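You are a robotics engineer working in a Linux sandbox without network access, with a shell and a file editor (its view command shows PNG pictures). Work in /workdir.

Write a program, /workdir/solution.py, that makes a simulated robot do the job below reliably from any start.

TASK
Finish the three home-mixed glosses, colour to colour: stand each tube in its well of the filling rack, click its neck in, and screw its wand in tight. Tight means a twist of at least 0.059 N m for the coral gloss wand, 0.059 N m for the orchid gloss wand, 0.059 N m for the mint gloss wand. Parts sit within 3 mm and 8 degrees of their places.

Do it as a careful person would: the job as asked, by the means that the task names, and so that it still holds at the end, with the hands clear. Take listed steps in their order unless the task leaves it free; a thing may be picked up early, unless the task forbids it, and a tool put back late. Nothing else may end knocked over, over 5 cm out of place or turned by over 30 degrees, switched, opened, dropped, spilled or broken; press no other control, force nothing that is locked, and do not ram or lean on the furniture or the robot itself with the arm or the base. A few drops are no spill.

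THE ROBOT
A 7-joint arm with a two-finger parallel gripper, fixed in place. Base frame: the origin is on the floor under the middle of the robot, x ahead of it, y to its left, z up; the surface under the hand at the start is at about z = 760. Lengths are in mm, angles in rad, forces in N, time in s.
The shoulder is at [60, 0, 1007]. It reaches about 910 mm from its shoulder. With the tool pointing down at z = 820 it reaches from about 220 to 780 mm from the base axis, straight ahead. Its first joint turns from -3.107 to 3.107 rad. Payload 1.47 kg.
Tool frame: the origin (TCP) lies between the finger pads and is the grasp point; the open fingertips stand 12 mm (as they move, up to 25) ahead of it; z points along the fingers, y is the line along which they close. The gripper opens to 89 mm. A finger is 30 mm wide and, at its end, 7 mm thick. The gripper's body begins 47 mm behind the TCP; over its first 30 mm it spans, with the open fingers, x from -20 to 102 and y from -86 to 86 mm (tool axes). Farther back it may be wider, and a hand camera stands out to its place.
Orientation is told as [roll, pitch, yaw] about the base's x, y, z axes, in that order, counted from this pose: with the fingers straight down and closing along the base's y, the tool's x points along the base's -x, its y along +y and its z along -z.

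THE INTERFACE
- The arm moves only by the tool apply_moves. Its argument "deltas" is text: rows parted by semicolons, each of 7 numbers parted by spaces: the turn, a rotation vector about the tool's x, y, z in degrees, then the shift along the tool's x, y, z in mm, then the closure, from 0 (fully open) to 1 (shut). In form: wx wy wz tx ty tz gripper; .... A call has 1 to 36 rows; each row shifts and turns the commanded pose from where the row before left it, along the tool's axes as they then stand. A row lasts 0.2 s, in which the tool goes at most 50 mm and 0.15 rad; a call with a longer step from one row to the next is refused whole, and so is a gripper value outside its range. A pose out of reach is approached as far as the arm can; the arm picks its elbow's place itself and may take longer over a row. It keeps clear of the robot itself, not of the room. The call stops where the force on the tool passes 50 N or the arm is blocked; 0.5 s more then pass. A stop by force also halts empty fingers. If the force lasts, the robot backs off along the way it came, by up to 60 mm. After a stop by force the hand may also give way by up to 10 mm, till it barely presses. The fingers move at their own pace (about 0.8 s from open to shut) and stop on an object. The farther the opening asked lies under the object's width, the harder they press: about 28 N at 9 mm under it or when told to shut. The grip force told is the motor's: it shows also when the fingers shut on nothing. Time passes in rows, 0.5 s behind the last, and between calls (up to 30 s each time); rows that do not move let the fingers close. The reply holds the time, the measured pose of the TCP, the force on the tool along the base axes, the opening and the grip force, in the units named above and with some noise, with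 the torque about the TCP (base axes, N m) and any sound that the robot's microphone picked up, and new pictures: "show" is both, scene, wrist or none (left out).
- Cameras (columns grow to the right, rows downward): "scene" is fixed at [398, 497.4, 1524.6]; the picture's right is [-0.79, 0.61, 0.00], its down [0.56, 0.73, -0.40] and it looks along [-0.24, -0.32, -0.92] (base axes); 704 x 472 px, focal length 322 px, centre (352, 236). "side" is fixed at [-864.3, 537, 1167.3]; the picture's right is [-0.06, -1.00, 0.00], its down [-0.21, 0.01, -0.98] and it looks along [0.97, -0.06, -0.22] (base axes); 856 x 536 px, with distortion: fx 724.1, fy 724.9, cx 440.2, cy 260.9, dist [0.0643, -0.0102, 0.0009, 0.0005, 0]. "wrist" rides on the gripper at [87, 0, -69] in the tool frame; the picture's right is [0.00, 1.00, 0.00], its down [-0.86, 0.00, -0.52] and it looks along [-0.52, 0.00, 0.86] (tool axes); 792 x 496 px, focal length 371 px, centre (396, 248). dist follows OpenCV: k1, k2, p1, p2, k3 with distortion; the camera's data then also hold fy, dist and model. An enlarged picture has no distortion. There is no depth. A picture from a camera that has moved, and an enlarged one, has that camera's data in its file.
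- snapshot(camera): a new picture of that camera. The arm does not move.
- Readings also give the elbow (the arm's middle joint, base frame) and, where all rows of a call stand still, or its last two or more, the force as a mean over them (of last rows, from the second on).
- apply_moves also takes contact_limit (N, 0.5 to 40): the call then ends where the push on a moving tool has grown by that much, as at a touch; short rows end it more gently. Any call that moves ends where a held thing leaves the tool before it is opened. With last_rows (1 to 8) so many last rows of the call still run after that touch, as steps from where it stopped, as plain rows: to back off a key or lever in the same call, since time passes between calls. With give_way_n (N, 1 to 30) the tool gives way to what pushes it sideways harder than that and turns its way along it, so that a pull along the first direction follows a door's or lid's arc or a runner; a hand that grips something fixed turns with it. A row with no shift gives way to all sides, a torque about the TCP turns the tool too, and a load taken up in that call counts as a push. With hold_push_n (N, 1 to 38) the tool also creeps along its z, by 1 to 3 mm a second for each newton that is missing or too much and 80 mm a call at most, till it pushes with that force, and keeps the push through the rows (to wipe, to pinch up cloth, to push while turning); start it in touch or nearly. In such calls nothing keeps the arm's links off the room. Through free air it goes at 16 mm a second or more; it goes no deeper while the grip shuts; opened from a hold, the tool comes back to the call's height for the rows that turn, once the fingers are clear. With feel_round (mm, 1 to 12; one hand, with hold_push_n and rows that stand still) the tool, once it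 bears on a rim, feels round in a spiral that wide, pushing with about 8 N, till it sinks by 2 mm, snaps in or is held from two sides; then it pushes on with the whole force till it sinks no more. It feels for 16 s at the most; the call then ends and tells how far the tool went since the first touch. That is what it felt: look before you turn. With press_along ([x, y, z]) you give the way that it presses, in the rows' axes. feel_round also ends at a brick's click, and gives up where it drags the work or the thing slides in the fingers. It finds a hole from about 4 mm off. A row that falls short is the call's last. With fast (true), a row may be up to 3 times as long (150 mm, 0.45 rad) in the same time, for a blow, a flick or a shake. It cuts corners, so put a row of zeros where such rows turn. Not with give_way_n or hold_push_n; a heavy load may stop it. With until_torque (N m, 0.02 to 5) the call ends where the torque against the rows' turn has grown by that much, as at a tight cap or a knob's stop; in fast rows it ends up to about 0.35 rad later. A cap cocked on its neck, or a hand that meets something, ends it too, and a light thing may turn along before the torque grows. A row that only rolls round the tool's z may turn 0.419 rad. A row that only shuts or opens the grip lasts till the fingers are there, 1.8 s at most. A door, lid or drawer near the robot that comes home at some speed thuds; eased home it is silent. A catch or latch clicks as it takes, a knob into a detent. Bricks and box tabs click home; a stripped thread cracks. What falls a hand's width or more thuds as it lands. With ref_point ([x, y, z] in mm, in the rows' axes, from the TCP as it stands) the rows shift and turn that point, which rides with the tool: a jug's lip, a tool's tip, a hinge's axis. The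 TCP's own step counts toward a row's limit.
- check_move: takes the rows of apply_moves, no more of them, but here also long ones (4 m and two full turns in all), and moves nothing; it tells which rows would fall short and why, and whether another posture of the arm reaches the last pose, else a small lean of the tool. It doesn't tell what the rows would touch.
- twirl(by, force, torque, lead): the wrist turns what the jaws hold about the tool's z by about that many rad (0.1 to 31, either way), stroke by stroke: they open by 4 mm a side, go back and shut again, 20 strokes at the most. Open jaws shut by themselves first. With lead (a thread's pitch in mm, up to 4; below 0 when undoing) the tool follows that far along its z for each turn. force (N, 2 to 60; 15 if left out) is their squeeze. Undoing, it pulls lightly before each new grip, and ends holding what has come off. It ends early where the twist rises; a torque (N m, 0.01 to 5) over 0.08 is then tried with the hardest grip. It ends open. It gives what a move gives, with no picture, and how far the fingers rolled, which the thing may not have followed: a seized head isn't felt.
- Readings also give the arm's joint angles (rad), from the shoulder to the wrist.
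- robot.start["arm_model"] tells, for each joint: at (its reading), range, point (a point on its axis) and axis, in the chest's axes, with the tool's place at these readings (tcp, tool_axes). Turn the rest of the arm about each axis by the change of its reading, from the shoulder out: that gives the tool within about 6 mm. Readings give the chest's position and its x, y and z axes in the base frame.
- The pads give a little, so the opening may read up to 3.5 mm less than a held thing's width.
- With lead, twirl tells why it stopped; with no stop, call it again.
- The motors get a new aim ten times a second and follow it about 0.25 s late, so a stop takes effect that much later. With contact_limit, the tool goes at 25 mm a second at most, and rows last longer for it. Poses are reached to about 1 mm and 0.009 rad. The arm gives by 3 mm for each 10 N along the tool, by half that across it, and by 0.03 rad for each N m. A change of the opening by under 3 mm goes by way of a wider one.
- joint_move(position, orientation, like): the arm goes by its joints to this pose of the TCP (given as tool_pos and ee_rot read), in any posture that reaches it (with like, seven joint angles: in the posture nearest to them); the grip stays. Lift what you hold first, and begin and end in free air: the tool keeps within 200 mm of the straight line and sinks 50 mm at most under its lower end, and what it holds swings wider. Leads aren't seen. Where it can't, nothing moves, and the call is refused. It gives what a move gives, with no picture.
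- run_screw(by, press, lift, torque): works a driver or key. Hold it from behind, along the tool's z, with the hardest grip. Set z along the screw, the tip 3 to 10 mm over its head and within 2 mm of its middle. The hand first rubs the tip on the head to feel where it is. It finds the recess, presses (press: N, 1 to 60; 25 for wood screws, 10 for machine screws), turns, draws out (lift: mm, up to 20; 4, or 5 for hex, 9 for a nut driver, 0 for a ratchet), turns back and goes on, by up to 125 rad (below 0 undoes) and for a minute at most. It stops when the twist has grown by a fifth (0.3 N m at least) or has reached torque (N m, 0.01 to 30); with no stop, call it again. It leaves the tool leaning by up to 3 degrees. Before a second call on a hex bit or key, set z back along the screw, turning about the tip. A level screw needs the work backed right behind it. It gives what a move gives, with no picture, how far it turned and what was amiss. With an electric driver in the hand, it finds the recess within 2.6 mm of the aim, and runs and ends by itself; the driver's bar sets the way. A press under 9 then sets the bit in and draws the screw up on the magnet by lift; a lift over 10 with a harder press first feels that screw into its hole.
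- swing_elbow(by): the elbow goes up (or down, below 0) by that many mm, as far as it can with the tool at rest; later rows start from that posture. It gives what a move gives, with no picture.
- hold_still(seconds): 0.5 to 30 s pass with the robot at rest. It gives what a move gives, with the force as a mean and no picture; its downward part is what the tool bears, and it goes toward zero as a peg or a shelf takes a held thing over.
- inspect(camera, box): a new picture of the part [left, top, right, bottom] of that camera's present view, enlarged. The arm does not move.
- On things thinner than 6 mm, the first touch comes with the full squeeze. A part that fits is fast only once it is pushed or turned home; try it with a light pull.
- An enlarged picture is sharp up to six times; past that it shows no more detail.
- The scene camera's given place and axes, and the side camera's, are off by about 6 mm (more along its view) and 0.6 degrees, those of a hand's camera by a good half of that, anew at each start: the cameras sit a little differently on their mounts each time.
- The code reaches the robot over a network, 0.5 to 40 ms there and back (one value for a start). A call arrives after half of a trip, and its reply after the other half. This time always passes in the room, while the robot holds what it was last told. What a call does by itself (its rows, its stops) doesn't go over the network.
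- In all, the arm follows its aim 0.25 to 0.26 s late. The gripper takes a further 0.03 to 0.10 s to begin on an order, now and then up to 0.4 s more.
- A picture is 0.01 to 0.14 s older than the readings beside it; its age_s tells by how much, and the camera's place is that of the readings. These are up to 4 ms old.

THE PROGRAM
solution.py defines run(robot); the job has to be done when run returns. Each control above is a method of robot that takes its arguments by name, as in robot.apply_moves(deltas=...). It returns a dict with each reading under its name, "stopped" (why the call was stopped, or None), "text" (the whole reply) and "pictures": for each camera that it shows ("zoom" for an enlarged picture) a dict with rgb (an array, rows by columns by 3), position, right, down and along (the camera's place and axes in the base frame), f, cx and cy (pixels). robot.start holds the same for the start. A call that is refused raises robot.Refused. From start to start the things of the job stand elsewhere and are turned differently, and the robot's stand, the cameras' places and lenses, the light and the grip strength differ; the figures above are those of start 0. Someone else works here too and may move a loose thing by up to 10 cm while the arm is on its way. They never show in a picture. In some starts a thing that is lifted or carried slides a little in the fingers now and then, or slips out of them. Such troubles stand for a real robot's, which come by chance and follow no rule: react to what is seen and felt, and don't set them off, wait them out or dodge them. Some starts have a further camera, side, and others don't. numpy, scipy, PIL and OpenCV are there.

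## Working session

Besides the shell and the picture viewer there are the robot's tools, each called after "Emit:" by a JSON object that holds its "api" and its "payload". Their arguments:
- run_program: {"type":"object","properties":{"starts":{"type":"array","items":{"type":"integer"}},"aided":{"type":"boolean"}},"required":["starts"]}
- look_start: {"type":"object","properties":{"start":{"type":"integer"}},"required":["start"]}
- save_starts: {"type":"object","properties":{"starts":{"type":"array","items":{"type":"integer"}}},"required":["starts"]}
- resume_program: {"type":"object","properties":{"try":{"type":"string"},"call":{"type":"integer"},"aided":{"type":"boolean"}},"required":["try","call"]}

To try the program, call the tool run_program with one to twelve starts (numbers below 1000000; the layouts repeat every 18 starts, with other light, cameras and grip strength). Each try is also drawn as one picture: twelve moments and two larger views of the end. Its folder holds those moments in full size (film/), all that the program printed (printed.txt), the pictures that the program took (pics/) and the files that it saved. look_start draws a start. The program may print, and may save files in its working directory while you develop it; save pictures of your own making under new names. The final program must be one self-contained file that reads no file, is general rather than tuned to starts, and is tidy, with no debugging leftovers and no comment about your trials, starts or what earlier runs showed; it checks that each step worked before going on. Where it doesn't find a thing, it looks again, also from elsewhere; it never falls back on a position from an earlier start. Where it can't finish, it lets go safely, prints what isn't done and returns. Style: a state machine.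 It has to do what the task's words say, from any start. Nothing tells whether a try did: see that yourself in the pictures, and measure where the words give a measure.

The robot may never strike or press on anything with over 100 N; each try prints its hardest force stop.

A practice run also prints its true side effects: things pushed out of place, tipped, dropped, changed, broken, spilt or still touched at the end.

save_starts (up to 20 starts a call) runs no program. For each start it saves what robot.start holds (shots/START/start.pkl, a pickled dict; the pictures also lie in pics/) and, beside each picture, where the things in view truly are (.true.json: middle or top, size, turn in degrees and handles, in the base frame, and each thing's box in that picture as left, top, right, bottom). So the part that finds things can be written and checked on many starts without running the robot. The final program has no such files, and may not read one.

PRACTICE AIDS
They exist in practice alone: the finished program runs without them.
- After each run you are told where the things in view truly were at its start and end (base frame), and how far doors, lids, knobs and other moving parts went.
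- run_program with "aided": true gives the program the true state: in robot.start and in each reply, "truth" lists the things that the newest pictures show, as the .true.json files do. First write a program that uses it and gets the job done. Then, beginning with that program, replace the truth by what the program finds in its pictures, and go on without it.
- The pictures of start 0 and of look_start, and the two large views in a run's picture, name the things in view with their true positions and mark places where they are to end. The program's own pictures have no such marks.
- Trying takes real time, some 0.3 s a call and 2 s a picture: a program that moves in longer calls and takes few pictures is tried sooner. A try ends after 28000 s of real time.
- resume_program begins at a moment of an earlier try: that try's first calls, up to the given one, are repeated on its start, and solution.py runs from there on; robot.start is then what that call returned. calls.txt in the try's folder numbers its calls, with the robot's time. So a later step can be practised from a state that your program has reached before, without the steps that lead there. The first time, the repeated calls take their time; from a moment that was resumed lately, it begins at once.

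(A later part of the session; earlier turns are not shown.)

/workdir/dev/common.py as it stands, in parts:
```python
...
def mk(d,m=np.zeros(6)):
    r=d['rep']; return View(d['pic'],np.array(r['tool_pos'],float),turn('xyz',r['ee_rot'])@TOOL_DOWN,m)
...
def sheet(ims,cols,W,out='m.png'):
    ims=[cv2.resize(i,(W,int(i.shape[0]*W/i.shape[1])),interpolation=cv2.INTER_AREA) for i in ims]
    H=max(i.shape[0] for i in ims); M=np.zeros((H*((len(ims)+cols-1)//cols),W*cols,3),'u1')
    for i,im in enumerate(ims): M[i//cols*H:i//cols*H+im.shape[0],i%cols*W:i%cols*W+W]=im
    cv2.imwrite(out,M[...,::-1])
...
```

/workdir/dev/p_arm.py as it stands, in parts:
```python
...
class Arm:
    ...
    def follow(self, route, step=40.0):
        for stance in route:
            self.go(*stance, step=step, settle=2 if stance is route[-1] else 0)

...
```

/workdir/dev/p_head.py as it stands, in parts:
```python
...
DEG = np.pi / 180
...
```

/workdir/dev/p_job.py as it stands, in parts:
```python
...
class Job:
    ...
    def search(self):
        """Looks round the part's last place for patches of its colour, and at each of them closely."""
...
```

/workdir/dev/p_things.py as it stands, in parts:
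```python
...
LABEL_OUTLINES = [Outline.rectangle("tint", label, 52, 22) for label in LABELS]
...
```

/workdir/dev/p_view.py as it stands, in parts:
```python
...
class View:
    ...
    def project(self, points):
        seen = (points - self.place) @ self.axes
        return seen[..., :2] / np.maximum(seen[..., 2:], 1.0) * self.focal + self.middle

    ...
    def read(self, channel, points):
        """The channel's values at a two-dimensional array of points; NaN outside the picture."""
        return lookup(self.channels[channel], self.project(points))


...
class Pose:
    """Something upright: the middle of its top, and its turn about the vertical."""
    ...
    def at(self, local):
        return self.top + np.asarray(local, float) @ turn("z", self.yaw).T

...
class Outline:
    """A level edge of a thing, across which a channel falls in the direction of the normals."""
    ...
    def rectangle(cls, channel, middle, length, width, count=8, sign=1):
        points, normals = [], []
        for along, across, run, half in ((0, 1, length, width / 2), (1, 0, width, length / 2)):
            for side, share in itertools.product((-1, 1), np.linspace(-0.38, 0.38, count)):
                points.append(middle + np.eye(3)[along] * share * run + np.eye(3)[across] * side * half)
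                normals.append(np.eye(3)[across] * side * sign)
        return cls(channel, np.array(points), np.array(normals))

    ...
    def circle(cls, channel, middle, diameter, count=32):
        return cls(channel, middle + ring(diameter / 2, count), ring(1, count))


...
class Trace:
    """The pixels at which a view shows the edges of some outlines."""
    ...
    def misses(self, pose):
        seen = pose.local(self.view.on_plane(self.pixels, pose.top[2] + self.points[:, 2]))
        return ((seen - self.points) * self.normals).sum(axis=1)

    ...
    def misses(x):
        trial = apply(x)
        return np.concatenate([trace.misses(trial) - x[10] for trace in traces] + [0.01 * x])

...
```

```bash
cd /workdir && cat dev/p_job.py; cat dev/hook.py
```

```text
# ---------------------------------------------------------------- The job

class State(Enum):
    SURVEY = auto()
    CALIBRATE = auto()
    CHOOSE = auto()
    LOCATE = auto()
    SEARCH = auto()
    PLAN = auto()
    GRASP = auto()
    CARRY = auto()
    SET_DOWN = auto()
    INSERT = auto()
    CHECK = auto()
    CLICK = auto()
    SCREW = auto()
    REGROUP = auto()
    PARK = auto()
    END = auto()


class Job:
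    """The state machine. Each state is the method of its name and returns the next state."""

    MOST_SETBACKS = 10
    # Turn and lean of the tool in degrees, distance, and shift along the rack.
    CALIBRATION_VIEWS = ((90, 22, 280, 0), (0, 24, 260, 0), (0, 24, 260, -130), (0, 24, 260, 130), (0, -3, 240, 0),
                         (-55, 40, 260, 0), (-90, -15, 290, 0), (-90, 25, 280, 0))
    # Turn and lean of the tool in degrees, for the slanted views of a stray part.
    SLANTED_VIEWS = ((90, -8), (-90, -8), (0, -8), (70, 48), (-70, 48), (45, 5), (-45, 5))
    # Where a part is tried in turn, about the middle of its mouth.
    FEELING_ROUND = np.vstack([np.zeros((1, 3)), ring(1.2, 6), ring(2.4, 9)])

    def __init__(self, robot):
        self.robot = robot
        self.arm = Arm(robot)
        self.eye = Eye(robot, self.arm)
        self.scene = Scene()
        self.first_views = []
        self.failed_setups = 0
        self.part = None         # the one being worked on
        self.held = None         # its placement in the tool frame
        self.grip = self.goal = None
        self.may_seat = False    # whether the grip is known well enough to seat the part

    def run(self):
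        state = State.SURVEY
        while state is not State.END:
            try:
                state = getattr(self, state.name.lower())()
            except (Setback, self.robot.Refused) as setback:
                print(f"{state.name.lower()}, {self.part or 'setting up'}: {setback}")
                state = State.REGROUP

    # Moving and looking.

    def travel(self, stance):
        shape = HAND if self.held is None else np.vstack([HAND, self.held.at(self.part.kind.hull)])
        self.arm.follow(self.scene.skyline(self.held and self.part).route(self.arm.stance, stance, shape))

    def front_yaw(self, pose):
        """The tool's yaw that is square to a pose and has the camera on the far side."""
        return self.arm.easy_yaw(pose.top, pose.yaw - np.pi / 2, np.pi)

    def look_from(self, point, yaw, distance, radius=None, lean=Eye.OVERHEAD_LEAN):
        """A view of a point, from farther off if things are in the way; None if that is out of reach."""
        skyline = self.scene.skyline(self.held and self.part)
        stances = (self.eye.vantage(point, yaw, lean, distance + more) for more in range(0, 200, 10))
        stance = next((s for s in stances if skyline.clearance(s) > 15), None)
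        if stance is None or not self.arm.reaches(stance):
            return None
        self.travel(stance)
        return self.eye.look(point, radius)

    def look_down(self, point, yaw, distance, radius=None):
        """A view of a point from above, or as near to that as the arm reaches."""
        slants = [(0, lean) for lean in np.linspace(Eye.OVERHEAD_LEAN, -12 * DEG, 5)]
        for back, lean in slants + [(back, Eye.OVERHEAD_LEAN) for back in range(20, 200, 20)]:
            nearer = point - back * turn("z", self.arm.bearing(point))[:, 0]
            view = self.look_from(nearer, yaw, distance, radius and radius + back, lean)
            if view:
                return view
        raise Setback("the camera cannot be brought over the place")

    def find_fixture(self, fixture, radius=120):
        """Looks down on a fixture and notes its pose; gives the view, or None if it is not there."""
        guess = self.scene.poses[fixture]
        for distance, reach in ((260, 15), (260 + 2 * radius, radius), (260, 15)):
            view = self.look_down(guess.top, self.front_yaw(guess), distance, 95 if reach == 15 else None)
            pose, score = scan(view, fixture.outlines, guess, reach, reach * 0.4 * DEG)
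            if score > 0.6:
                guess, agreement = fit(view, fixture.outlines, pose, (4.0, 3.0, 2.0))
                if reach == 15 and agreement > 0.5:
                    self.scene.put(fixture, guess)
                    return view
        return None

    def follow_rack(self):
        """From over the rack, with a part in hand: makes sure that the rack is where it was."""
        rack, view = self.scene.poses[RACK], self.eye.look()
        labels = [Outline.rectangle(colour, LABELS[slot], 52, 22) for colour, slot in self.scene.slots.items()]
        pose, agreement = fit(view, labels, scan(view, labels, rack, 12, 4 * DEG, cell=1.5, turn_step=DEG)[0])
        if agreement < 0.2:
            if self.find_fixture(RACK) is None:
                raise Setback("the rack is not to be seen")
        elif np.linalg.norm(pose.at(WELLS) - rack.at(WELLS), axis=1).max() > 1.2:
            self.scene.put(RACK, pose)

    def see_upright(self, pose, radius=8):
        """Looks straight down on the part, which should stand near a pose; gives its pose or None."""
        kind = self.part.kind
        view = self.look_down(pose.top, self.front_yaw(pose), 180, 45)
        outlines = kind.outlines(self.part.colour)
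        rough, _ = scan(view, outlines, pose, radius, 0 if kind.is_round else 15 * DEG, cell=1.0)
        seen, agreement = fit(view, outlines, rough, (2.0, 1.5))
        return seen if agreement > 0.6 else None

    def see_stray(self, point):
        """Looks from several sides at what lies near a point; gives its placement if it is the part."""
        part, known, yaw = self.part, self.scene.lookalikes(self.part), self.arm.easy_yaw(point)
        views = [self.look_down(point, yaw, 220, 70)]
        for point in patches(views[0], part.colour, known, point)[:1]:
            span = [views[0].on_plane(views[0].project(point), self.scene.table + z) for z in (5, 100)]
            for swing, lean in self.SLANTED_VIEWS:
                view = len(views) < 4 and self.look_from(point, yaw + swing * DEG, 200, 60, lean * DEG)
                views += [view] if view else []
            placement, score = find_placement(views, part.kind, part.colour, known, span)
            if score > 0.27:
                return placement
        return None

    def see_held(self):
        """Measures the part in the fingers, in case it has slid."""
        arm, kind = self.arm, self.part.kind
        expected = self.held.carried(arm.measured_place, arm.measured_axes)
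        view = self.eye.look(expected.at(0.8 * kind.middle), 14 + 0.3 * kind.length)
        pivot = expected.local(arm.measured_place + 15 * arm.measured_axes[:, 2])
        _, staying = settle([view], kind.prisms, expected, pivot, [0.25, 0.3, 0.3, 0.003, 0.004, 0.005], draws=600)
        lower = Placement(expected.top - 3 * UP, expected.axes)
        seen, sliding = settle([view], kind.prisms, lower, pivot, [0.6, 0.3, 5.0, 0.003, 0.035, 0.005])
        if sliding > staying + 0.04 and np.linalg.norm(seen.at(kind.middle) - expected.at(kind.middle)) > 1.5:
            self.held = squared_up(seen.seen_from(view.tool_place, view.tool_axes), pivot)

    def touch_top(self, pose, force=3):
        """Sets the shut fingertips on the part's top; gives how far over this pose they bear."""
        arm, over = self.arm, pose.top + (FINGER_REACH + 14) * UP
        self.travel(Stance(over, self.front_yaw(pose), 0.0))
        arm.set_opening(0)
        arm.move(over - 22 * UP, step=2, contact_limit=force)
        excess = arm.measured_place[2] + 0.3 * arm.reading["ft_force"][2] - FINGER_REACH - pose.top[2]
        arm.go(over, settle=0)
        arm.set_opening(OPEN_WIDTH)
        return excess

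    def reach_round(self, stance):
        """Lowers the open fingers round the part."""
        arm = self.arm
        if not arm.move(*stance, step=8, contact_limit=4):
            if arm.measured_place[2] > stance.place[2] + 3:
                raise Setback("the fingers met something on the way down")
            arm.go(arm.place + UP)
        arm.send(arm.still_rows(1))

    def require_hold(self):
        if not self.arm.holds_a_part:
            raise Setback("it is not between the fingers")

    def let_go(self):
        self.arm.set_opening(OPEN_WIDTH)
        self.held = None
        self.arm.go(self.arm.place + Planner.HOVER * UP, step=15, settle=0)

    def note(self, placement, holder):
        self.part.placement, self.part.holder = placement, holder

    # The states.

    def survey(self):
        """Sweeps the camera over the table until the rack, the board and the block are found."""
        arm, scene, start = self.arm, self.scene, self.arm.bearing(self.arm.place)
        spots = [(start + k * 30 * DEG, reach) for reach in (590, 470, 690) for k in range(-4, 5)]
        scores, found = dict.fromkeys((RACK, BOARD, BLOCK), 0.7), {}
        while spots and min(scores.values()) < 0.85:
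            middle = np.mean([arm.bearing(pose.top) for pose in found.values()] or [start])
            spots.sort(key=lambda s: abs(s[0] - middle) + 0.1 * abs(s[0]) + abs(s[1] - 590) / 110)
            bearing, reach = spots.pop(0)
            point = at_height(Arm.SHOULDER + reach * turn("z", bearing)[:, 0], scene.table)
            view = abs(bearing) < 150 * DEG and self.look_from(point, bearing - np.pi, 490)
            if view:
                self.first_views.append(view)
                for fixture in [f for f in scores if scores[f] < 0.92]:
                    guess = Pose(point + fixture.size[2] * UP, 0.0)
                    pose, score = scan(view, fixture.outlines, guess, 330, np.pi, cell=3.0, turn_step=4 * DEG)
                    if score > scores[fixture]:
                        found[fixture], scores[fixture] = pose, score
        if len(found) < 3:
            raise Setback("the rack, the tube board or the wand block is not to be seen")
        scene.poses = found
        return State.CALIBRATE

    def calibrate(self):
        """Finds the camera's true seat from views of the rack's labels, and which colour is where."""
        scene, rack, views = self.scene, self.scene.poses[RACK], []
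        for swing, lean, distance, aside in self.CALIBRATION_VIEWS:
            stance = self.eye.vantage(rack.at([aside, -20, 0]), self.front_yaw(rack) + swing * DEG, lean * DEG, distance)
            if self.arm.reaches(stance):
                self.travel(stance)
                views.append(self.eye.look(rack.at([0, -20, 0]), 105 if swing else 85))
        mount, rack, agreement = calibrate(views, LABEL_OUTLINES, rack)
        if agreement < 0.6 or len(views) < 5:
            raise Setback("the views of the rack do not agree")
        self.eye.mount, scene.poses[RACK], scene.table = mount, rack, rack.top[2] - RACK.size[2]
        scene.slots = colours_at(views[1], rack.at(LABELS))
        for view in self.first_views:
            view.remount(mount)
        parts = []
        for fixture in (BLOCK, BOARD):
            scene.poses[fixture].top[2] = scene.table + fixture.size[2]
            view = self.find_fixture(fixture)
            if view is None:
                raise Setback(f"the {fixture.name} is gone")
            pose = scene.poses[fixture]
            for kind in [k for k in KINDS if k.fixture is fixture]:
                for colour, slot in colours_at(view, pose.at(kind.homes) + kind.body.top * UP).items():
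                    home = kind.homes[slot]
                    parts.append(Part(kind, colour, home, Placement.upright(Pose(pose.at(home), pose.yaw)), fixture))
        scene.parts = sorted(parts, key=lambda part: KINDS.index(part.kind))
        return State.CHOOSE

    def choose(self):
        """Takes the next part: all tubes, then all necks, then all wands."""
        waiting = [part for part in self.scene.parts if not part.done]
        given_up = {part.colour for part in waiting if part.setbacks > self.MOST_SETBACKS}
        self.part = next((part for part in waiting if part.colour not in given_up), None)
        if self.part is None:
            return State.PARK
        if self.arm.contorted:
            self.arm.straighten(self.scene.table + 260)
        return State.LOCATE

    def locate(self):
        """Looks for the part in its holder, which may have been moved, and in its seat."""
        part, scene = self.part, self.scene
        if part.holder is RACK and self.find_fixture(RACK) and self.see_upright(scene.seat(part), 12):
            return State.CHECK
        pose = self.see_upright(scene.home(part))
        if pose is None and self.find_fixture(part.kind.fixture):
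            pose = self.see_upright(scene.home(part))
        if pose is None:
            return State.SEARCH
        self.note(Placement.upright(pose), part.kind.fixture)
        return State.PLAN

    def search(self):
        """Looks round the part's last place for patches of its colour, and at each of them closely."""
        part, scene, examined = self.part, self.scene, []
        self.find_fixture(RACK)
        last = at_height(part.placement.top, scene.table + 25)

        def oldness(point):
            about = (at_height(point, scene.table + 10) + lattice((-8, 8), (-8, 8), (0, 0), 4))[None]
            return any(np.nan_to_num(lookup(colour_map(view, part.colour, scene.lookalikes(part)),
                                            view.project(about)), nan=-1).max() > 0.2 for view in self.first_views)

        for spot in [last, *(last + ring(200, 6))]:
            yaw = self.arm.easy_yaw(spot)
            view = self.look_from(spot, yaw, 380) or self.look_from(spot, yaw, 380, lean=0.0)
            points = patches(view, part.colour, scene.lookalikes(part), last) if view else []
            for point in sorted(points, key=oldness)[:3]:
                if all(np.linalg.norm(point - other) > 20 for other in examined):
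                    examined.append(point)
                    placement = self.see_stray(point)
                    if placement:
                        return self.take_up(placement)
        raise Setback("it is not to be seen")

    def take_up(self, placement):
        """Notes where a stray part has been found; gives the state with which to go on."""
        seat = self.scene.seat(self.part)
        if np.linalg.norm(placement.top - seat.top) < (10 if self.part.kind is WAND else 3):
            self.note(placement, RACK)
            return State.CHECK
        if placement.tilt < 5 * DEG:
            placement = Placement.upright(self.see_upright(placement.pose, 3) or placement.pose)
        self.note(placement, None)
        return State.PLAN

    def plan(self):
        planner = Planner(self.arm, self.scene, self.part)
        if self.held:
            plan = planner.from_the_hand(self.held, self.may_seat and self.part.setbacks <= self.MOST_SETBACKS)
        else:
            if self.arm.contorted and self.part.holder is None:
                self.arm.straighten(self.scene.table + 260)
            plan = planner.from_the_table()
        if plan is None:
            raise Setback("the hand finds no way to move it")
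        self.grip, self.goal = plan
        return State.CARRY if self.held else State.GRASP

    def grasp(self):
        arm, part = self.arm, self.part
        arm.set_opening(OPEN_WIDTH)
        self.travel(self.grip.stance.raised(Planner.HOVER))
        self.reach_round(self.grip.stance)
        reached = part.placement.seen_from(arm.measured_place, arm.measured_axes)
        arm.set_opening(0)
        self.require_hold()
        self.held, self.may_seat = squared_up(reached, -np.mean(part.kind.waist) * UP), self.goal.is_seat
        part.holder = None
        return State.CARRY

    def carry(self):
        arm, planner = self.arm, Planner(self.arm, self.scene, self.part)
        arm.follow(planner.way_to_goal(Grip(arm.stance, self.held), self.goal), step=20)
        self.require_hold()
        return State.INSERT if self.goal.is_seat else State.SET_DOWN

    def set_down(self):
        """Puts the part on the table, to take it anew."""
        arm, part = self.arm, self.part
        arm.move(self.goal.stance(part.kind, self.held).place - 5 * UP, step=2, contact_limit=2)
        self.note(self.goal.placement(part.kind), None)
        self.let_go()
        part.setbacks += 1
        if part.setbacks > self.MOST_SETBACKS:
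            return State.CHOOSE
        placement = self.see_stray(self.goal.middle)
        return self.take_up(placement) if placement else State.SEARCH

    def insert(self):
        """Lowers the part into its mouth, feeling round for it if it catches."""
        arm, scene, part, kind = self.arm, self.scene, self.part, self.part.kind
        planned = scene.seat(part)
        self.follow_rack()
        seat = scene.seat(part)
        if np.linalg.norm(arm.place[:2] - self.goal.stance(kind, self.held).place[:2]) > 5:
            return State.PLAN
        self.see_held()
        goal = self.goal._replace(middle=seat.at(kind.middle), yaw=self.goal.yaw + seat.yaw - planned.yaw)
        seated = goal.stance(kind, self.held)
        arm.sounds, height = "", seated.place[2] + kind.sink
        for aside in self.FEELING_ROUND:
            arm.go(at_height(seated.place + aside, height + 4), seated.yaw, seated.lean, step=10, settle=2)
            self.require_hold()
            arm.move(seated.place + aside - 5 * UP, step=3, contact_limit=3)
            if kind is not WAND and "snap" not in arm.sounds and arm.measured_place[2] > seated.place[2] + 1.5:
                arm.press(8)
            height = arm.measured_place[2]
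            if "snap" in arm.sounds or height < seated.place[2] + kind.slack:
                break
        if "snap" not in arm.sounds and height > seated.place[2] + max(kind.slack, kind.sink / 5):
            self.may_seat = False
            arm.go(seated.place + (kind.sink + 12) * UP, step=10)
            raise Setback("it does not go in")
        self.note(Placement.upright(seat), RACK)
        self.let_go()
        return State.CHECK

    def check(self):
        """Makes sure that the part stands in its mouth."""
        part, seat = self.part, self.scene.seat(self.part)
        pose = self.see_upright(seat, 12)
        if pose is None or np.linalg.norm(pose.top - seat.top) > (10 if part.kind is WAND else 2.5):
            part.holder = None
            raise Setback("it does not stand in its place")
        if part.kind is WAND:
            return State.SCREW
        self.note(Placement.upright(pose), RACK)
        if part.kind is NECK:
            return State.CLICK
        if abs(self.touch_top(pose, 5)) > 1.5:
            part.holder = None
            raise Setback("it does not stand on the floor of its well")
        part.done = True
        return State.CHOOSE

    def click(self):
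        """Presses the neck home unless it has been heard to snap in, and feels its height."""
        if abs(self.touch_top(self.part.placement.pose, 3 if "snap" in self.arm.sounds else 25)) > 1.2:
            self.arm.sounds = ""
            raise Setback("it has not clicked in")
        self.part.done = True
        return State.CHOOSE

    def screw(self):
        """Turns the wand home, then measures the twist that it withstands and feels its height."""
        arm, part, seat = self.arm, self.part, self.scene.seat(self.part)
        stance = Stance(seat.top, self.front_yaw(seat), 0.0)
        tight = Pose(seat.top - THREAD_TRAVEL * UP, seat.yaw)
        self.travel(stance.raised(Planner.HOVER + 5))
        self.reach_round(stance)
        arm.set_opening(0)
        self.require_hold()
        arm.twirl(by=22, lead=THREAD_LEAD, torque=1.3 * TIGHT_TWIST)
        arm.set_opening(OPEN_WIDTH)
        arm.go(tight.top, stance.yaw, 0.0, settle=2)
        rest = arm.mean_twist()
        arm.set_opening(13)
        arm.move(arm.place, stance.yaw - 20 * DEG)
        twist = arm.mean_twist() - rest
        self.let_go()
        if abs(self.touch_top(tight)) > 1.2 or twist < 1.3 * TIGHT_TWIST:
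            raise Setback("it is not tight")
        self.note(Placement.upright(tight), RACK)
        part.done = True
        return State.CHOOSE

    def regroup(self):
        """After a setback: goes on with what is held, or frees the hand and looks again."""
        arm, part = self.arm, self.part
        if part is None:
            self.failed_setups += 1
            return State.SURVEY if self.failed_setups < 3 else State.PARK
        part.setbacks += 1
        if self.held:
            part.placement = self.held.carried(arm.measured_place, arm.measured_axes)
            if arm.holds_a_part and part.setbacks <= self.MOST_SETBACKS + 2:
                return State.PLAN
            if arm.holds_a_part:
                arm.move(at_height(arm.place, self.scene.table), step=5, contact_limit=2)
            part.placement = Placement(at_height(arm.place, self.scene.table), np.eye(3))
        self.held = None
        arm.set_opening(OPEN_WIDTH)
        return State.CHOOSE

    def park(self):
        self.arm.move(at_height(self.arm.place, max(self.arm.place[2], self.scene.table + 230)))
        left = [str(part) for part in self.scene.parts if not part.done] if self.scene.parts else ["all parts"]
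        print("Not done: " + ", ".join(left) if left else "All three glosses are finished.")
        return State.END


def run(robot):
    Job(robot).run()


import pickle, time, traceback
class Spy:
    def __init__(s, robot):
        s.r=robot; s.start=robot.start; s.Refused=robot.Refused; s.T={}; s.n=0; s.log=open('log.txt','w'); s.tag=''; s.note(robot.start)
    def P(s,*x): print(*x,file=s.log,flush=True)
    def note(s,rep):
        for t in rep.get('truth') or []:
            o=s.T.get(t['name'])
            if o and 'gloss' not in t['name'] and (np.linalg.norm(np.subtract(o['centre'],t['centre']))>1.5): s.P('   !!MOVED',t['name'],o['centre'],t['centre'],o['yaw'],t['yaw'])
            s.T[t['name']]=t
    def __getattr__(s,name):
        f=getattr(s.r,name)
        def call(**k):
            rep=f(**k); s.note(rep); s.n+=1
            if name in('snapshot','inspect'):
                p=rep['pictures'].get('zoom') or rep['pictures'][k['camera']]
                src=rep if 'tool_pos' in rep else s.job.arm.reading
                pickle.dump(dict(pic=p,rep={a:b for a,b in src.items() if a!='pictures'},T=dict(s.T),truth=rep.get('truth'),mount=s.job.eye.mount,held=s.job.held and (s.job.held.top,s.job.held.axes)),open(f'{s.n:03d}_{s.tag}.pkl','wb'))
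                pass
            elif name=='check_move':
                if 'fall short' in rep['text']: s.P('  check',rep['text'][:160])
            elif name=='joint_move': s.P('  joint_move',s.job.arm.reading['joint angles'],'->',rep['joint angles'])
            elif name!='hold_still':
                o={a:b for a,b in k.items() if a!='deltas'}
                if o or rep.get('stopped') or rep.get('heard') or 'out of reach' in rep['text']:
                    s.P(f'  #{s.n}',name,o,'t',rep.get('time'),rep.get('tool_pos'),'F',rep.get('ft_force'),'op',rep.get('opening'),rep.get('heard') or '',(rep.get('stopped') or '').replace('the force on the tool changed by as much as was asked','TOUCH').split(';')[0][:90], ' | '.join(l for l in rep['text'].split('\n') if ':' not in l[:20] and not l.startswith('joints allow'))[:300] if ('feel_round' in o or name=='twirl' or 'out of reach' in rep['text']) else '')
            return rep
        return call
def fmt(x):
    if isinstance(x,Pose): return f'Pose({np.round(x.top,2)},{x.yaw/DEG:.1f})'
    if isinstance(x,Placement): return f'Pl({np.round(x.top,1)},ax{np.round(x.axes[:,2],3)})'
    if isinstance(x,list): return str([np.round(v).tolist() for v in x])
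    if isinstance(x,tuple): return '('+', '.join(map(fmt,x))+')'
    if isinstance(x,(float,np.floating)): return f'{x:.3f}'
    if isinstance(x,np.ndarray): return str(np.round(x,4))
    if isinstance(x,View): return 'view'
    return str(x)
def run(robot):
    np.set_printoptions(suppress=True)
    spy=Spy(robot); job=Job(spy); spy.job=job; G=globals()
    def true(): 
        t=job.part and spy.T.get(f'{job.part.colour} gloss {job.part.kind.name}')
        return f"true {t['centre']} top {t['foot_top_z'][1]} yaw {t['yaw']} tilt {t['tilt']}" if t else ''
    def wrap_(f,name,state=False):
        def g(*a,**k):
            if state:
                spy.tag=f"{name}_{job.part.kind.name}_{job.part.colour}" if job.part else name; spy.P(spy.tag,'t',job.arm.reading['time'],'#',spy.n)
            try: r=f(*a,**k)
            except Setback as e:
                if state: spy.P('  SETBACK',e)
                raise
            if name=='plan' and job.goal: spy.P('    grip',fmt(tuple(job.grip.stance)),'goal',fmt(tuple(job.goal)),'lean %.0f'%(job.goal.stance(job.part.kind,job.grip.held).lean/DEG))
            if not state: spy.P('   ',name,fmt(r),true() if name in('see_upright','see_held','touch_top','see_stray') else '',fmt(job.held) if name=='see_held' else '')
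            return r
        return g
    for st in State:
        if hasattr(job,st.name.lower()): setattr(job,st.name.lower(),wrap_(getattr(job,st.name.lower()),st.name.lower(),True))
    for n in ('see_upright','see_held','touch_top','see_stray','find_fixture'): setattr(job,n,wrap_(getattr(job,n),n))
    for n in ('scan','fit','calibrate','find_placement','patches'): G.setdefault('_'+n,G[n]); G[n]=wrap_(G['_'+n],n)
    mt=job.arm.mean_twist; job.arm.mean_twist=wrap_(mt,'mean_twist')
    if 'tweak' in G: tweak(job,spy)
    try: job.run()
    except Exception: spy.P(traceback.format_exc()); raise
```

```bash
cd /workdir && cat dev/s2.py dev/common.py; ls runs | tail -20; ls runs/015_*/ | head -30; ls runs/015_5* | head -100
```

```text
exec(open('/workdir/dev/common.py').read())
import re
RIM=[Outline.rectangle('white',np.zeros(3),200,70,count=16)]
for r in sorted(glob.glob('runs/015_*')):
    m=re.search(r'calibrate \(\[.*?\], Pose\(\[(.*?)\],(.*?)\)',open(r+'/log.txt').read()); rack=Pose(np.array(m[1].split(),float),float(m[2])*DEG); out=[]
    for f in sorted(glob.glob(r+'/*_insert_*.pkl')):
        d=pickle.load(open(f,'rb'))
        if d['pic']['f']>380: continue
        v=mk(d,d['mount']); p,a=fit(v,RIM,rack,(3.,2.)); l=rack.local(p.top)
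        bad=[]
        for s in ([5,0,0],[-5,0,0],[0,5,0],[0,-5,0],[30,0,0],[-62,0,0],[62,0,0],[0,20,0],[0,-20,0]):
            q=Pose(rack.at(s),rack.yaw); p2,a2=fit(v,RIM,q,(3.,2.))
            if np.linalg.norm(p2.at(WELLS)-q.at(WELLS),axis=1).max()<1.2: bad.append(a2)
        out.append('%.2f(%.1f,%.1f)/%.2f'%(a,l[0],l[1],max(bad+[0])))
    print(r[-7:],' '.join(out))
import pickle,glob,time,sys
for _f in ('p_head','p_arm','p_view','p_solid','p_stray','p_things','p_plan'): exec(open(f'/workdir/dev/{_f}.py').read())
np.set_printoptions(precision=2,suppress=True,linewidth=170)
def L(p): return pickle.load(open(sorted(glob.glob(p))[0],'rb'))
def mk(d,m=np.zeros(6)):
    r=d['rep']; return View(d['pic'],np.array(r['tool_pos'],float),turn('xyz',r['ee_rot'])@TOOL_DOWN,m)
def draw(v,prisms,pl,im=None,c=(255,255,0),r=1):
    im=v.rgb.astype('u1').copy() if im is None else im
    for u in v.project(pl.at(visible_edges(prisms,pl.local(v.place),1.5)[0])): cv2.circle(im,tuple(np.rint(u*8).astype(int).tolist()),8*r,c,-1,cv2.LINE_AA,3)
    return im
def sheet(ims,cols,W,out='m.png'):
    ims=[cv2.resize(i,(W,int(i.shape[0]*W/i.shape[1])),interpolation=cv2.INTER_AREA) for i in ims]
    H=max(i.shape[0] for i in ims); M=np.zeros((H*((len(ims)+cols-1)//cols),W*cols,3),'u1')
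    for i,im in enumerate(ims): M[i//cols*H:i//cols*H+im.shape[0],i%cols*W:i%cols*W+W]=im
    cv2.imwrite(out,M[...,::-1])
def bright(im,g=.65): return (255*(im/255.)**g).astype('u1')
LEN=dict(tube=58,neck=28,wand=90)
008_start0
009_start1
009_start14
009_start2
009_start6
009_start8
009_start9
010_start3
010_start4
011_start3
011_start4
012_start4
013_start0
013_start10
013_start8
014_start0
015_start12
015_start5
015_start8
015_start9
runs/015_start12/:
003_survey.pkl
006_calibrate.pkl
009_calibrate.pkl
012_calibrate.pkl
015_calibrate.pkl
018_calibrate.pkl
022_calibrate.pkl
026_calibrate.pkl
029_calibrate.pkl
032_calibrate.pkl
035_calibrate.pkl
038_locate_tube_coral.pkl
049_insert_tube_coral.pkl
051_insert_tube_coral.pkl
059_check_tube_coral.pkl
067_locate_tube_orchid.pkl
078_insert_tube_orchid.pkl
080_insert_tube_orchid.pkl
088_check_tube_orchid.pkl
096_locate_tube_mint.pkl
107_insert_tube_mint.pkl
109_insert_tube_mint.pkl
116_check_tube_mint.pkl
124_locate_neck_coral.pkl
134_insert_neck_coral.pkl
136_insert_neck_coral.pkl
143_check_neck_coral.pkl
152_locate_neck_orchid.pkl
163_insert_neck_orchid.pklls: cannot access 'runs/015_5*': No such file or directory
```

```bash
cd /workdir && export OMP_NUM_THREADS=1 && cat > dev/s3.py <<'E'
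exec(open('/workdir/dev/common.py').read())
import re
ims=[]
for r in sorted(glob.glob('runs/015_*'))[:2]:
    m=re.search(r'calibrate \(\[.*?\], Pose\(\[(.*?)\],(.*?)\)',open(r+'/log.txt').read()); rack=Pose(np.array(m[1].split(),float),float(m[2])*DEG); out=[]
    fs=[f for f in sorted(glob.glob(r+'/*_insert_*.pkl')) if pickle.load(open(f,'rb'))['pic']['f']<380]
    for f in fs[:9:1][::2][:6]+fs[-1:]:
        d=pickle.load(open(f,'rb')); v=mk(d,d['mount']); im=v.rgb.astype('u1').copy()
        for o in [Outline.rectangle('white',np.zeros(3),200,70,count=16)]+LABEL_OUTLINES:
            for u in v.project(rack.at(o.points)): cv2.circle(im,tuple(np.rint(u).astype(int).tolist()),2,(255,0,0),-1)
        ims.append(im)
sheet(ims,3,600)
E
python3 dev/s3.py
```

```text
(no output)
```

View /workdir/m.png

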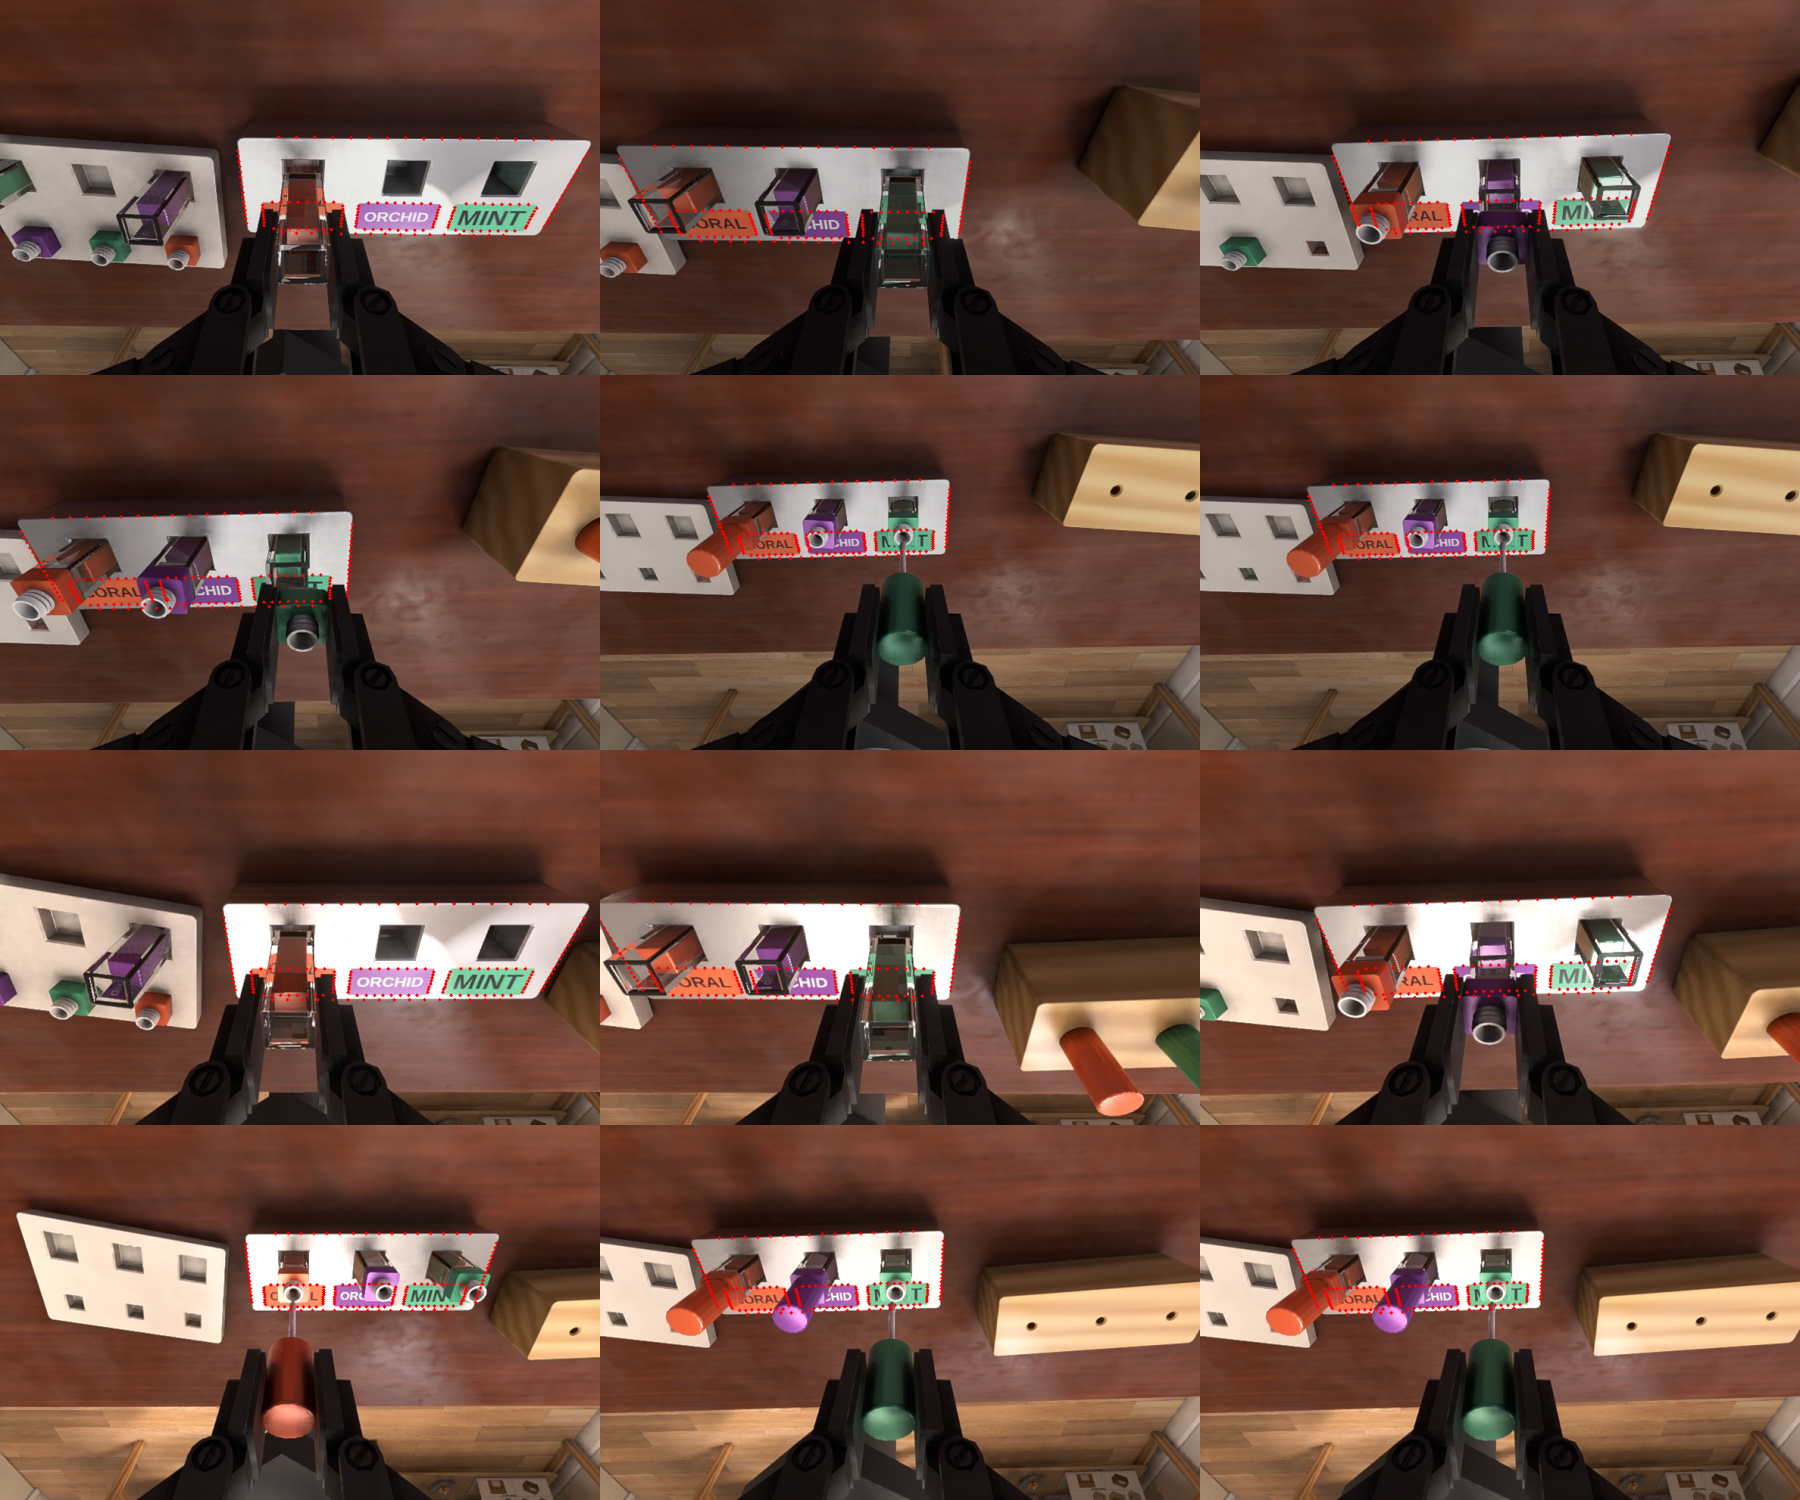

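```bash
cd /workdir && export OMP_NUM_THREADS=1 && cat > dev/s2.py <<'E'
exec(open('/workdir/dev/common.py').read())
import re
RIM=Outline.rectangle('white',np.zeros(3),200,70,count=16)
def test(v,rack,tol=1.5):
    tr=Trace.follow(v,[RIM],rack,3.0)
    n=tr.normals[np.abs(tr.misses(rack))<tol]
    return min(max((n[:,k]>0).sum(),(n[:,k]<0).sum()) for k in (0,1))
for r in sorted(glob.glob('runs/015_*')):
    m=re.search(r'calibrate \(\[.*?\], Pose\(\[(.*?)\],(.*?)\)',open(r+'/log.txt').read()); rack=Pose(np.array(m[1].split(),float),float(m[2])*DEG); out=[]
    for f in sorted(glob.glob(r+'/*_insert_*.pkl')):
        d=pickle.load(open(f,'rb'))
        if d['pic']['f']>380: continue
        v=mk(d,d['mount']); bad=[]
        for s in ([4,0,0],[-4,0,0],[0,4,0],[0,-4,0],[30,0,0],[-62,0,0],[62,0,0],[0,20,0],[0,-20,0],[10,0,0],[-10,0,0],[20,0,0],[-20,0,0]):
            bad.append(test(v,Pose(rack.at(s),rack.yaw)))
        out.append('%d/%d'%(test(v,rack),max(bad)))
    print(r[-7:],' '.join(out))
E
python3 dev/s2.py; cat lg.sh; grep -n "find_placement\|SETBACK" runs/015_*/log.txt | cut -c1-220 | head -60
```

```text
start12 16/8 16/5 16/5 16/8 16/3 16/9 14/5 16/6 16/6
_start5 16/9 16/4 16/6 16/3 16/2 16/4 16/5 16/5 16/6
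_start8 16/2 16/3 13/5 16/8 16/5 16/4 16/7 12/5 16/5 16/4 16/4
_start9 16/4 16/3 16/6 16/7 16/4 16/8 16/4 16/3
#!/bin/bash
# lg.sh log startpattern nlines [width]
grep -v "^    scan" $1 | grep -m1 -A$3 "$2" | sed "s/apply_moves //; s/'contact_limit'/cl/; s/'hold_push_n'/push/; s/'press_along': \[[^]]*\], //; s/'give_way_n'/gw/" | cut -c1-${4:-190}
runs/015_start12/log.txt:146:  SETBACK it does not stand in its place
runs/015_start12/log.txt:168:    find_placement (Pl([791.  462.  762.5],ax[0.839 0.526 0.138]), 0.373)  
runs/015_start12/log.txt:171:  SETBACK the hand finds no way to move it
runs/015_start12/log.txt:190:    find_placement (Pl([792.5 448.7 719.1],ax[ 0.159 -0.014 -0.987]), 0.364)  
runs/015_start12/log.txt:193:  SETBACK the hand finds no way to move it
runs/015_start12/log.txt:212:    find_placement (Pl([791.4 460.1 765.5],ax[0.85  0.52  0.086]), 0.384)  
runs/015_start12/log.txt:215:  SETBACK the hand finds no way to move it
runs/015_start12/log.txt:234:    find_placement (Pl([791.9 459.5 763. ],ax[0.85  0.52  0.088]), 0.357)  
runs/015_start12/log.txt:238:  SETBACK the hand finds no way to move it
runs/015_start12/log.txt:257:    find_placement (Pl([792.2 459.6 753.6],ax[0.848 0.526 0.058]), 0.369)  
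runs/015_start12/log.txt:260:  SETBACK the hand finds no way to move it
runs/015_start12/log.txt:279:    find_placement (Pl([792.3 459.4 754.4],ax[0.852 0.518 0.076]), 0.341)  
runs/015_start12/log.txt:282:  SETBACK the hand finds no way to move it
runs/015_start12/log.txt:301:    find_placement (Pl([790.9 447.7 722.2],ax[ 0.185 -0.021 -0.983]), 0.411)  
runs/015_start12/log.txt:304:  SETBACK the hand finds no way to move it
runs/015_start12/log.txt:323:    find_placement (Pl([791.8 449.4 722.7],ax[ 0.151  0.    -0.988]), 0.380)  
runs/015_start12/log.txt:327:  SETBACK the hand finds no way to move it
runs/015_start12/log.txt:346:    find_placement (Pl([793.  459.3 752.4],ax[0.852 0.518 0.073]), 0.344)  
runs/015_start12/log.txt:349:  SETBACK the hand finds no way to move it
runs/015_start12/log.txt:368:    find_placement (Pl([789.1 447.2 732.5],ax[ 0.116 -0.07  -0.991]), 0.373)  
runs/015_start12/log.txt:371:  SETBACK the hand finds no way to move it
runs/015_start12/log.txt:419:  SETBACK it does not go in
runs/015_start12/log.txt:427:    find_placement (Pl([394.6 311.1 788.4],ax[ 0.022 -0.023  1.   ]), 0.678)  
runs/015_start8/log.txt:104:  SETBACK it does not stand in its place
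runs/015_start8/log.txt:123:    find_placement (Pl([513.  425.8 769.7],ax[ 0.004 -0.003 -1.   ]), 0.443)  
runs/015_start8/log.txt:126:  SETBACK the hand finds no way to move it
runs/015_start8/log.txt:145:    find_placement (Pl([513.2 425.9 769.2],ax[ 0.011 -0.002 -1.   ]), 0.434)  
runs/015_start8/log.txt:148:  SETBACK the hand finds no way to move it
runs/015_start8/log.txt:167:    find_placement (Pl([513.3 425.7 769.2],ax[ 0.008 -0.007 -1.   ]), 0.445)  
runs/015_start8/log.txt:170:  SETBACK the hand finds no way to move it
runs/015_start8/log.txt:189:    find_placement (Pl([513.2 425.9 769.9],ax[ 0.008 -0.001 -1.   ]), 0.455)  
runs/015_start8/log.txt:192:  SETBACK the hand finds no way to move it
runs/015_start8/log.txt:211:    find_placement (Pl([512.7 426.  825.8],ax[-0.005  0.001  1.   ]), 0.420)  
runs/015_start8/log.txt:288:  SETBACK it does not go in
runs/015_start8/log.txt:296:    find_placement (Pl([394.6 382.2 788. ],ax[ 0.008 -0.003  1.   ]), 0.664)  
runs/015_start8/log.txt:365:  SETBACK it does not go in
runs/015_start8/log.txt:373:    find_placement (Pl([395.  380.2 788.3],ax[ 0.041 -0.011  0.999]), 0.650)  
runs/015_start9/log.txt:148:  SETBACK it does not stand in its place
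runs/015_start9/log.txt:171:    find_placement (Pl([737.6 339.4 742. ],ax[-0.852 -0.521 -0.046]), 0.372)  
runs/015_start9/log.txt:174:  SETBACK the hand finds no way to move it
runs/015_start9/log.txt:193:    find_placement (Pl([730.  338.6 753.3],ax[-0.851 -0.525 -0.011]), 0.344)  
runs/015_start9/log.txt:197:  SETBACK the hand finds no way to move it
runs/015_start9/log.txt:216:    find_placement (Pl([730.3 338.4 757.6],ax[-0.849 -0.528 -0.001]), 0.355)  
runs/015_start9/log.txt:219:  SETBACK the hand finds no way to move it
runs/015_start9/log.txt:238:    find_placement (Pl([730.3 337.8 753.7],ax[-0.851 -0.524  0.022]), 0.375)  
runs/015_start9/log.txt:242:  SETBACK the hand finds no way to move it
runs/015_start9/log.txt:261:    find_placement (Pl([730.3 338.3 753.5],ax[-0.85  -0.526 -0.022]), 0.346)  
runs/015_start9/log.txt:264:  SETBACK the hand finds no way to move it
runs/015_start9/log.txt:283:    find_placement (Pl([735.2 343.2 742.5],ax[-0.852 -0.522 -0.038]), 0.338)  
runs/015_start9/log.txt:287:  SETBACK the hand finds no way to move it
runs/015_start9/log.txt:306:    find_placement (Pl([730.6 338.3 750.3],ax[-0.845 -0.533 -0.033]), 0.343)  
runs/015_start9/log.txt:309:  SETBACK the hand finds no way to move it
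runs/015_start9/log.txt:328:    find_placement (Pl([730.2 338.7 754.9],ax[-0.853 -0.521 -0.033]), 0.348)  
runs/015_start9/log.txt:332:  SETBACK the hand finds no way to move it
runs/015_start9/log.txt:351:    find_placement (Pl([751.  339.4 723.6],ax[ 0.094 -0.062 -0.994]), 0.447)  
runs/015_start9/log.txt:354:  SETBACK the hand finds no way to move it
runs/015_start9/log.txt:373:    find_placement (Pl([726.6 344.6 752.6],ax[-0.851 -0.525 -0.029]), 0.303)  
runs/015_start9/log.txt:377:  SETBACK the hand finds no way to move it
```

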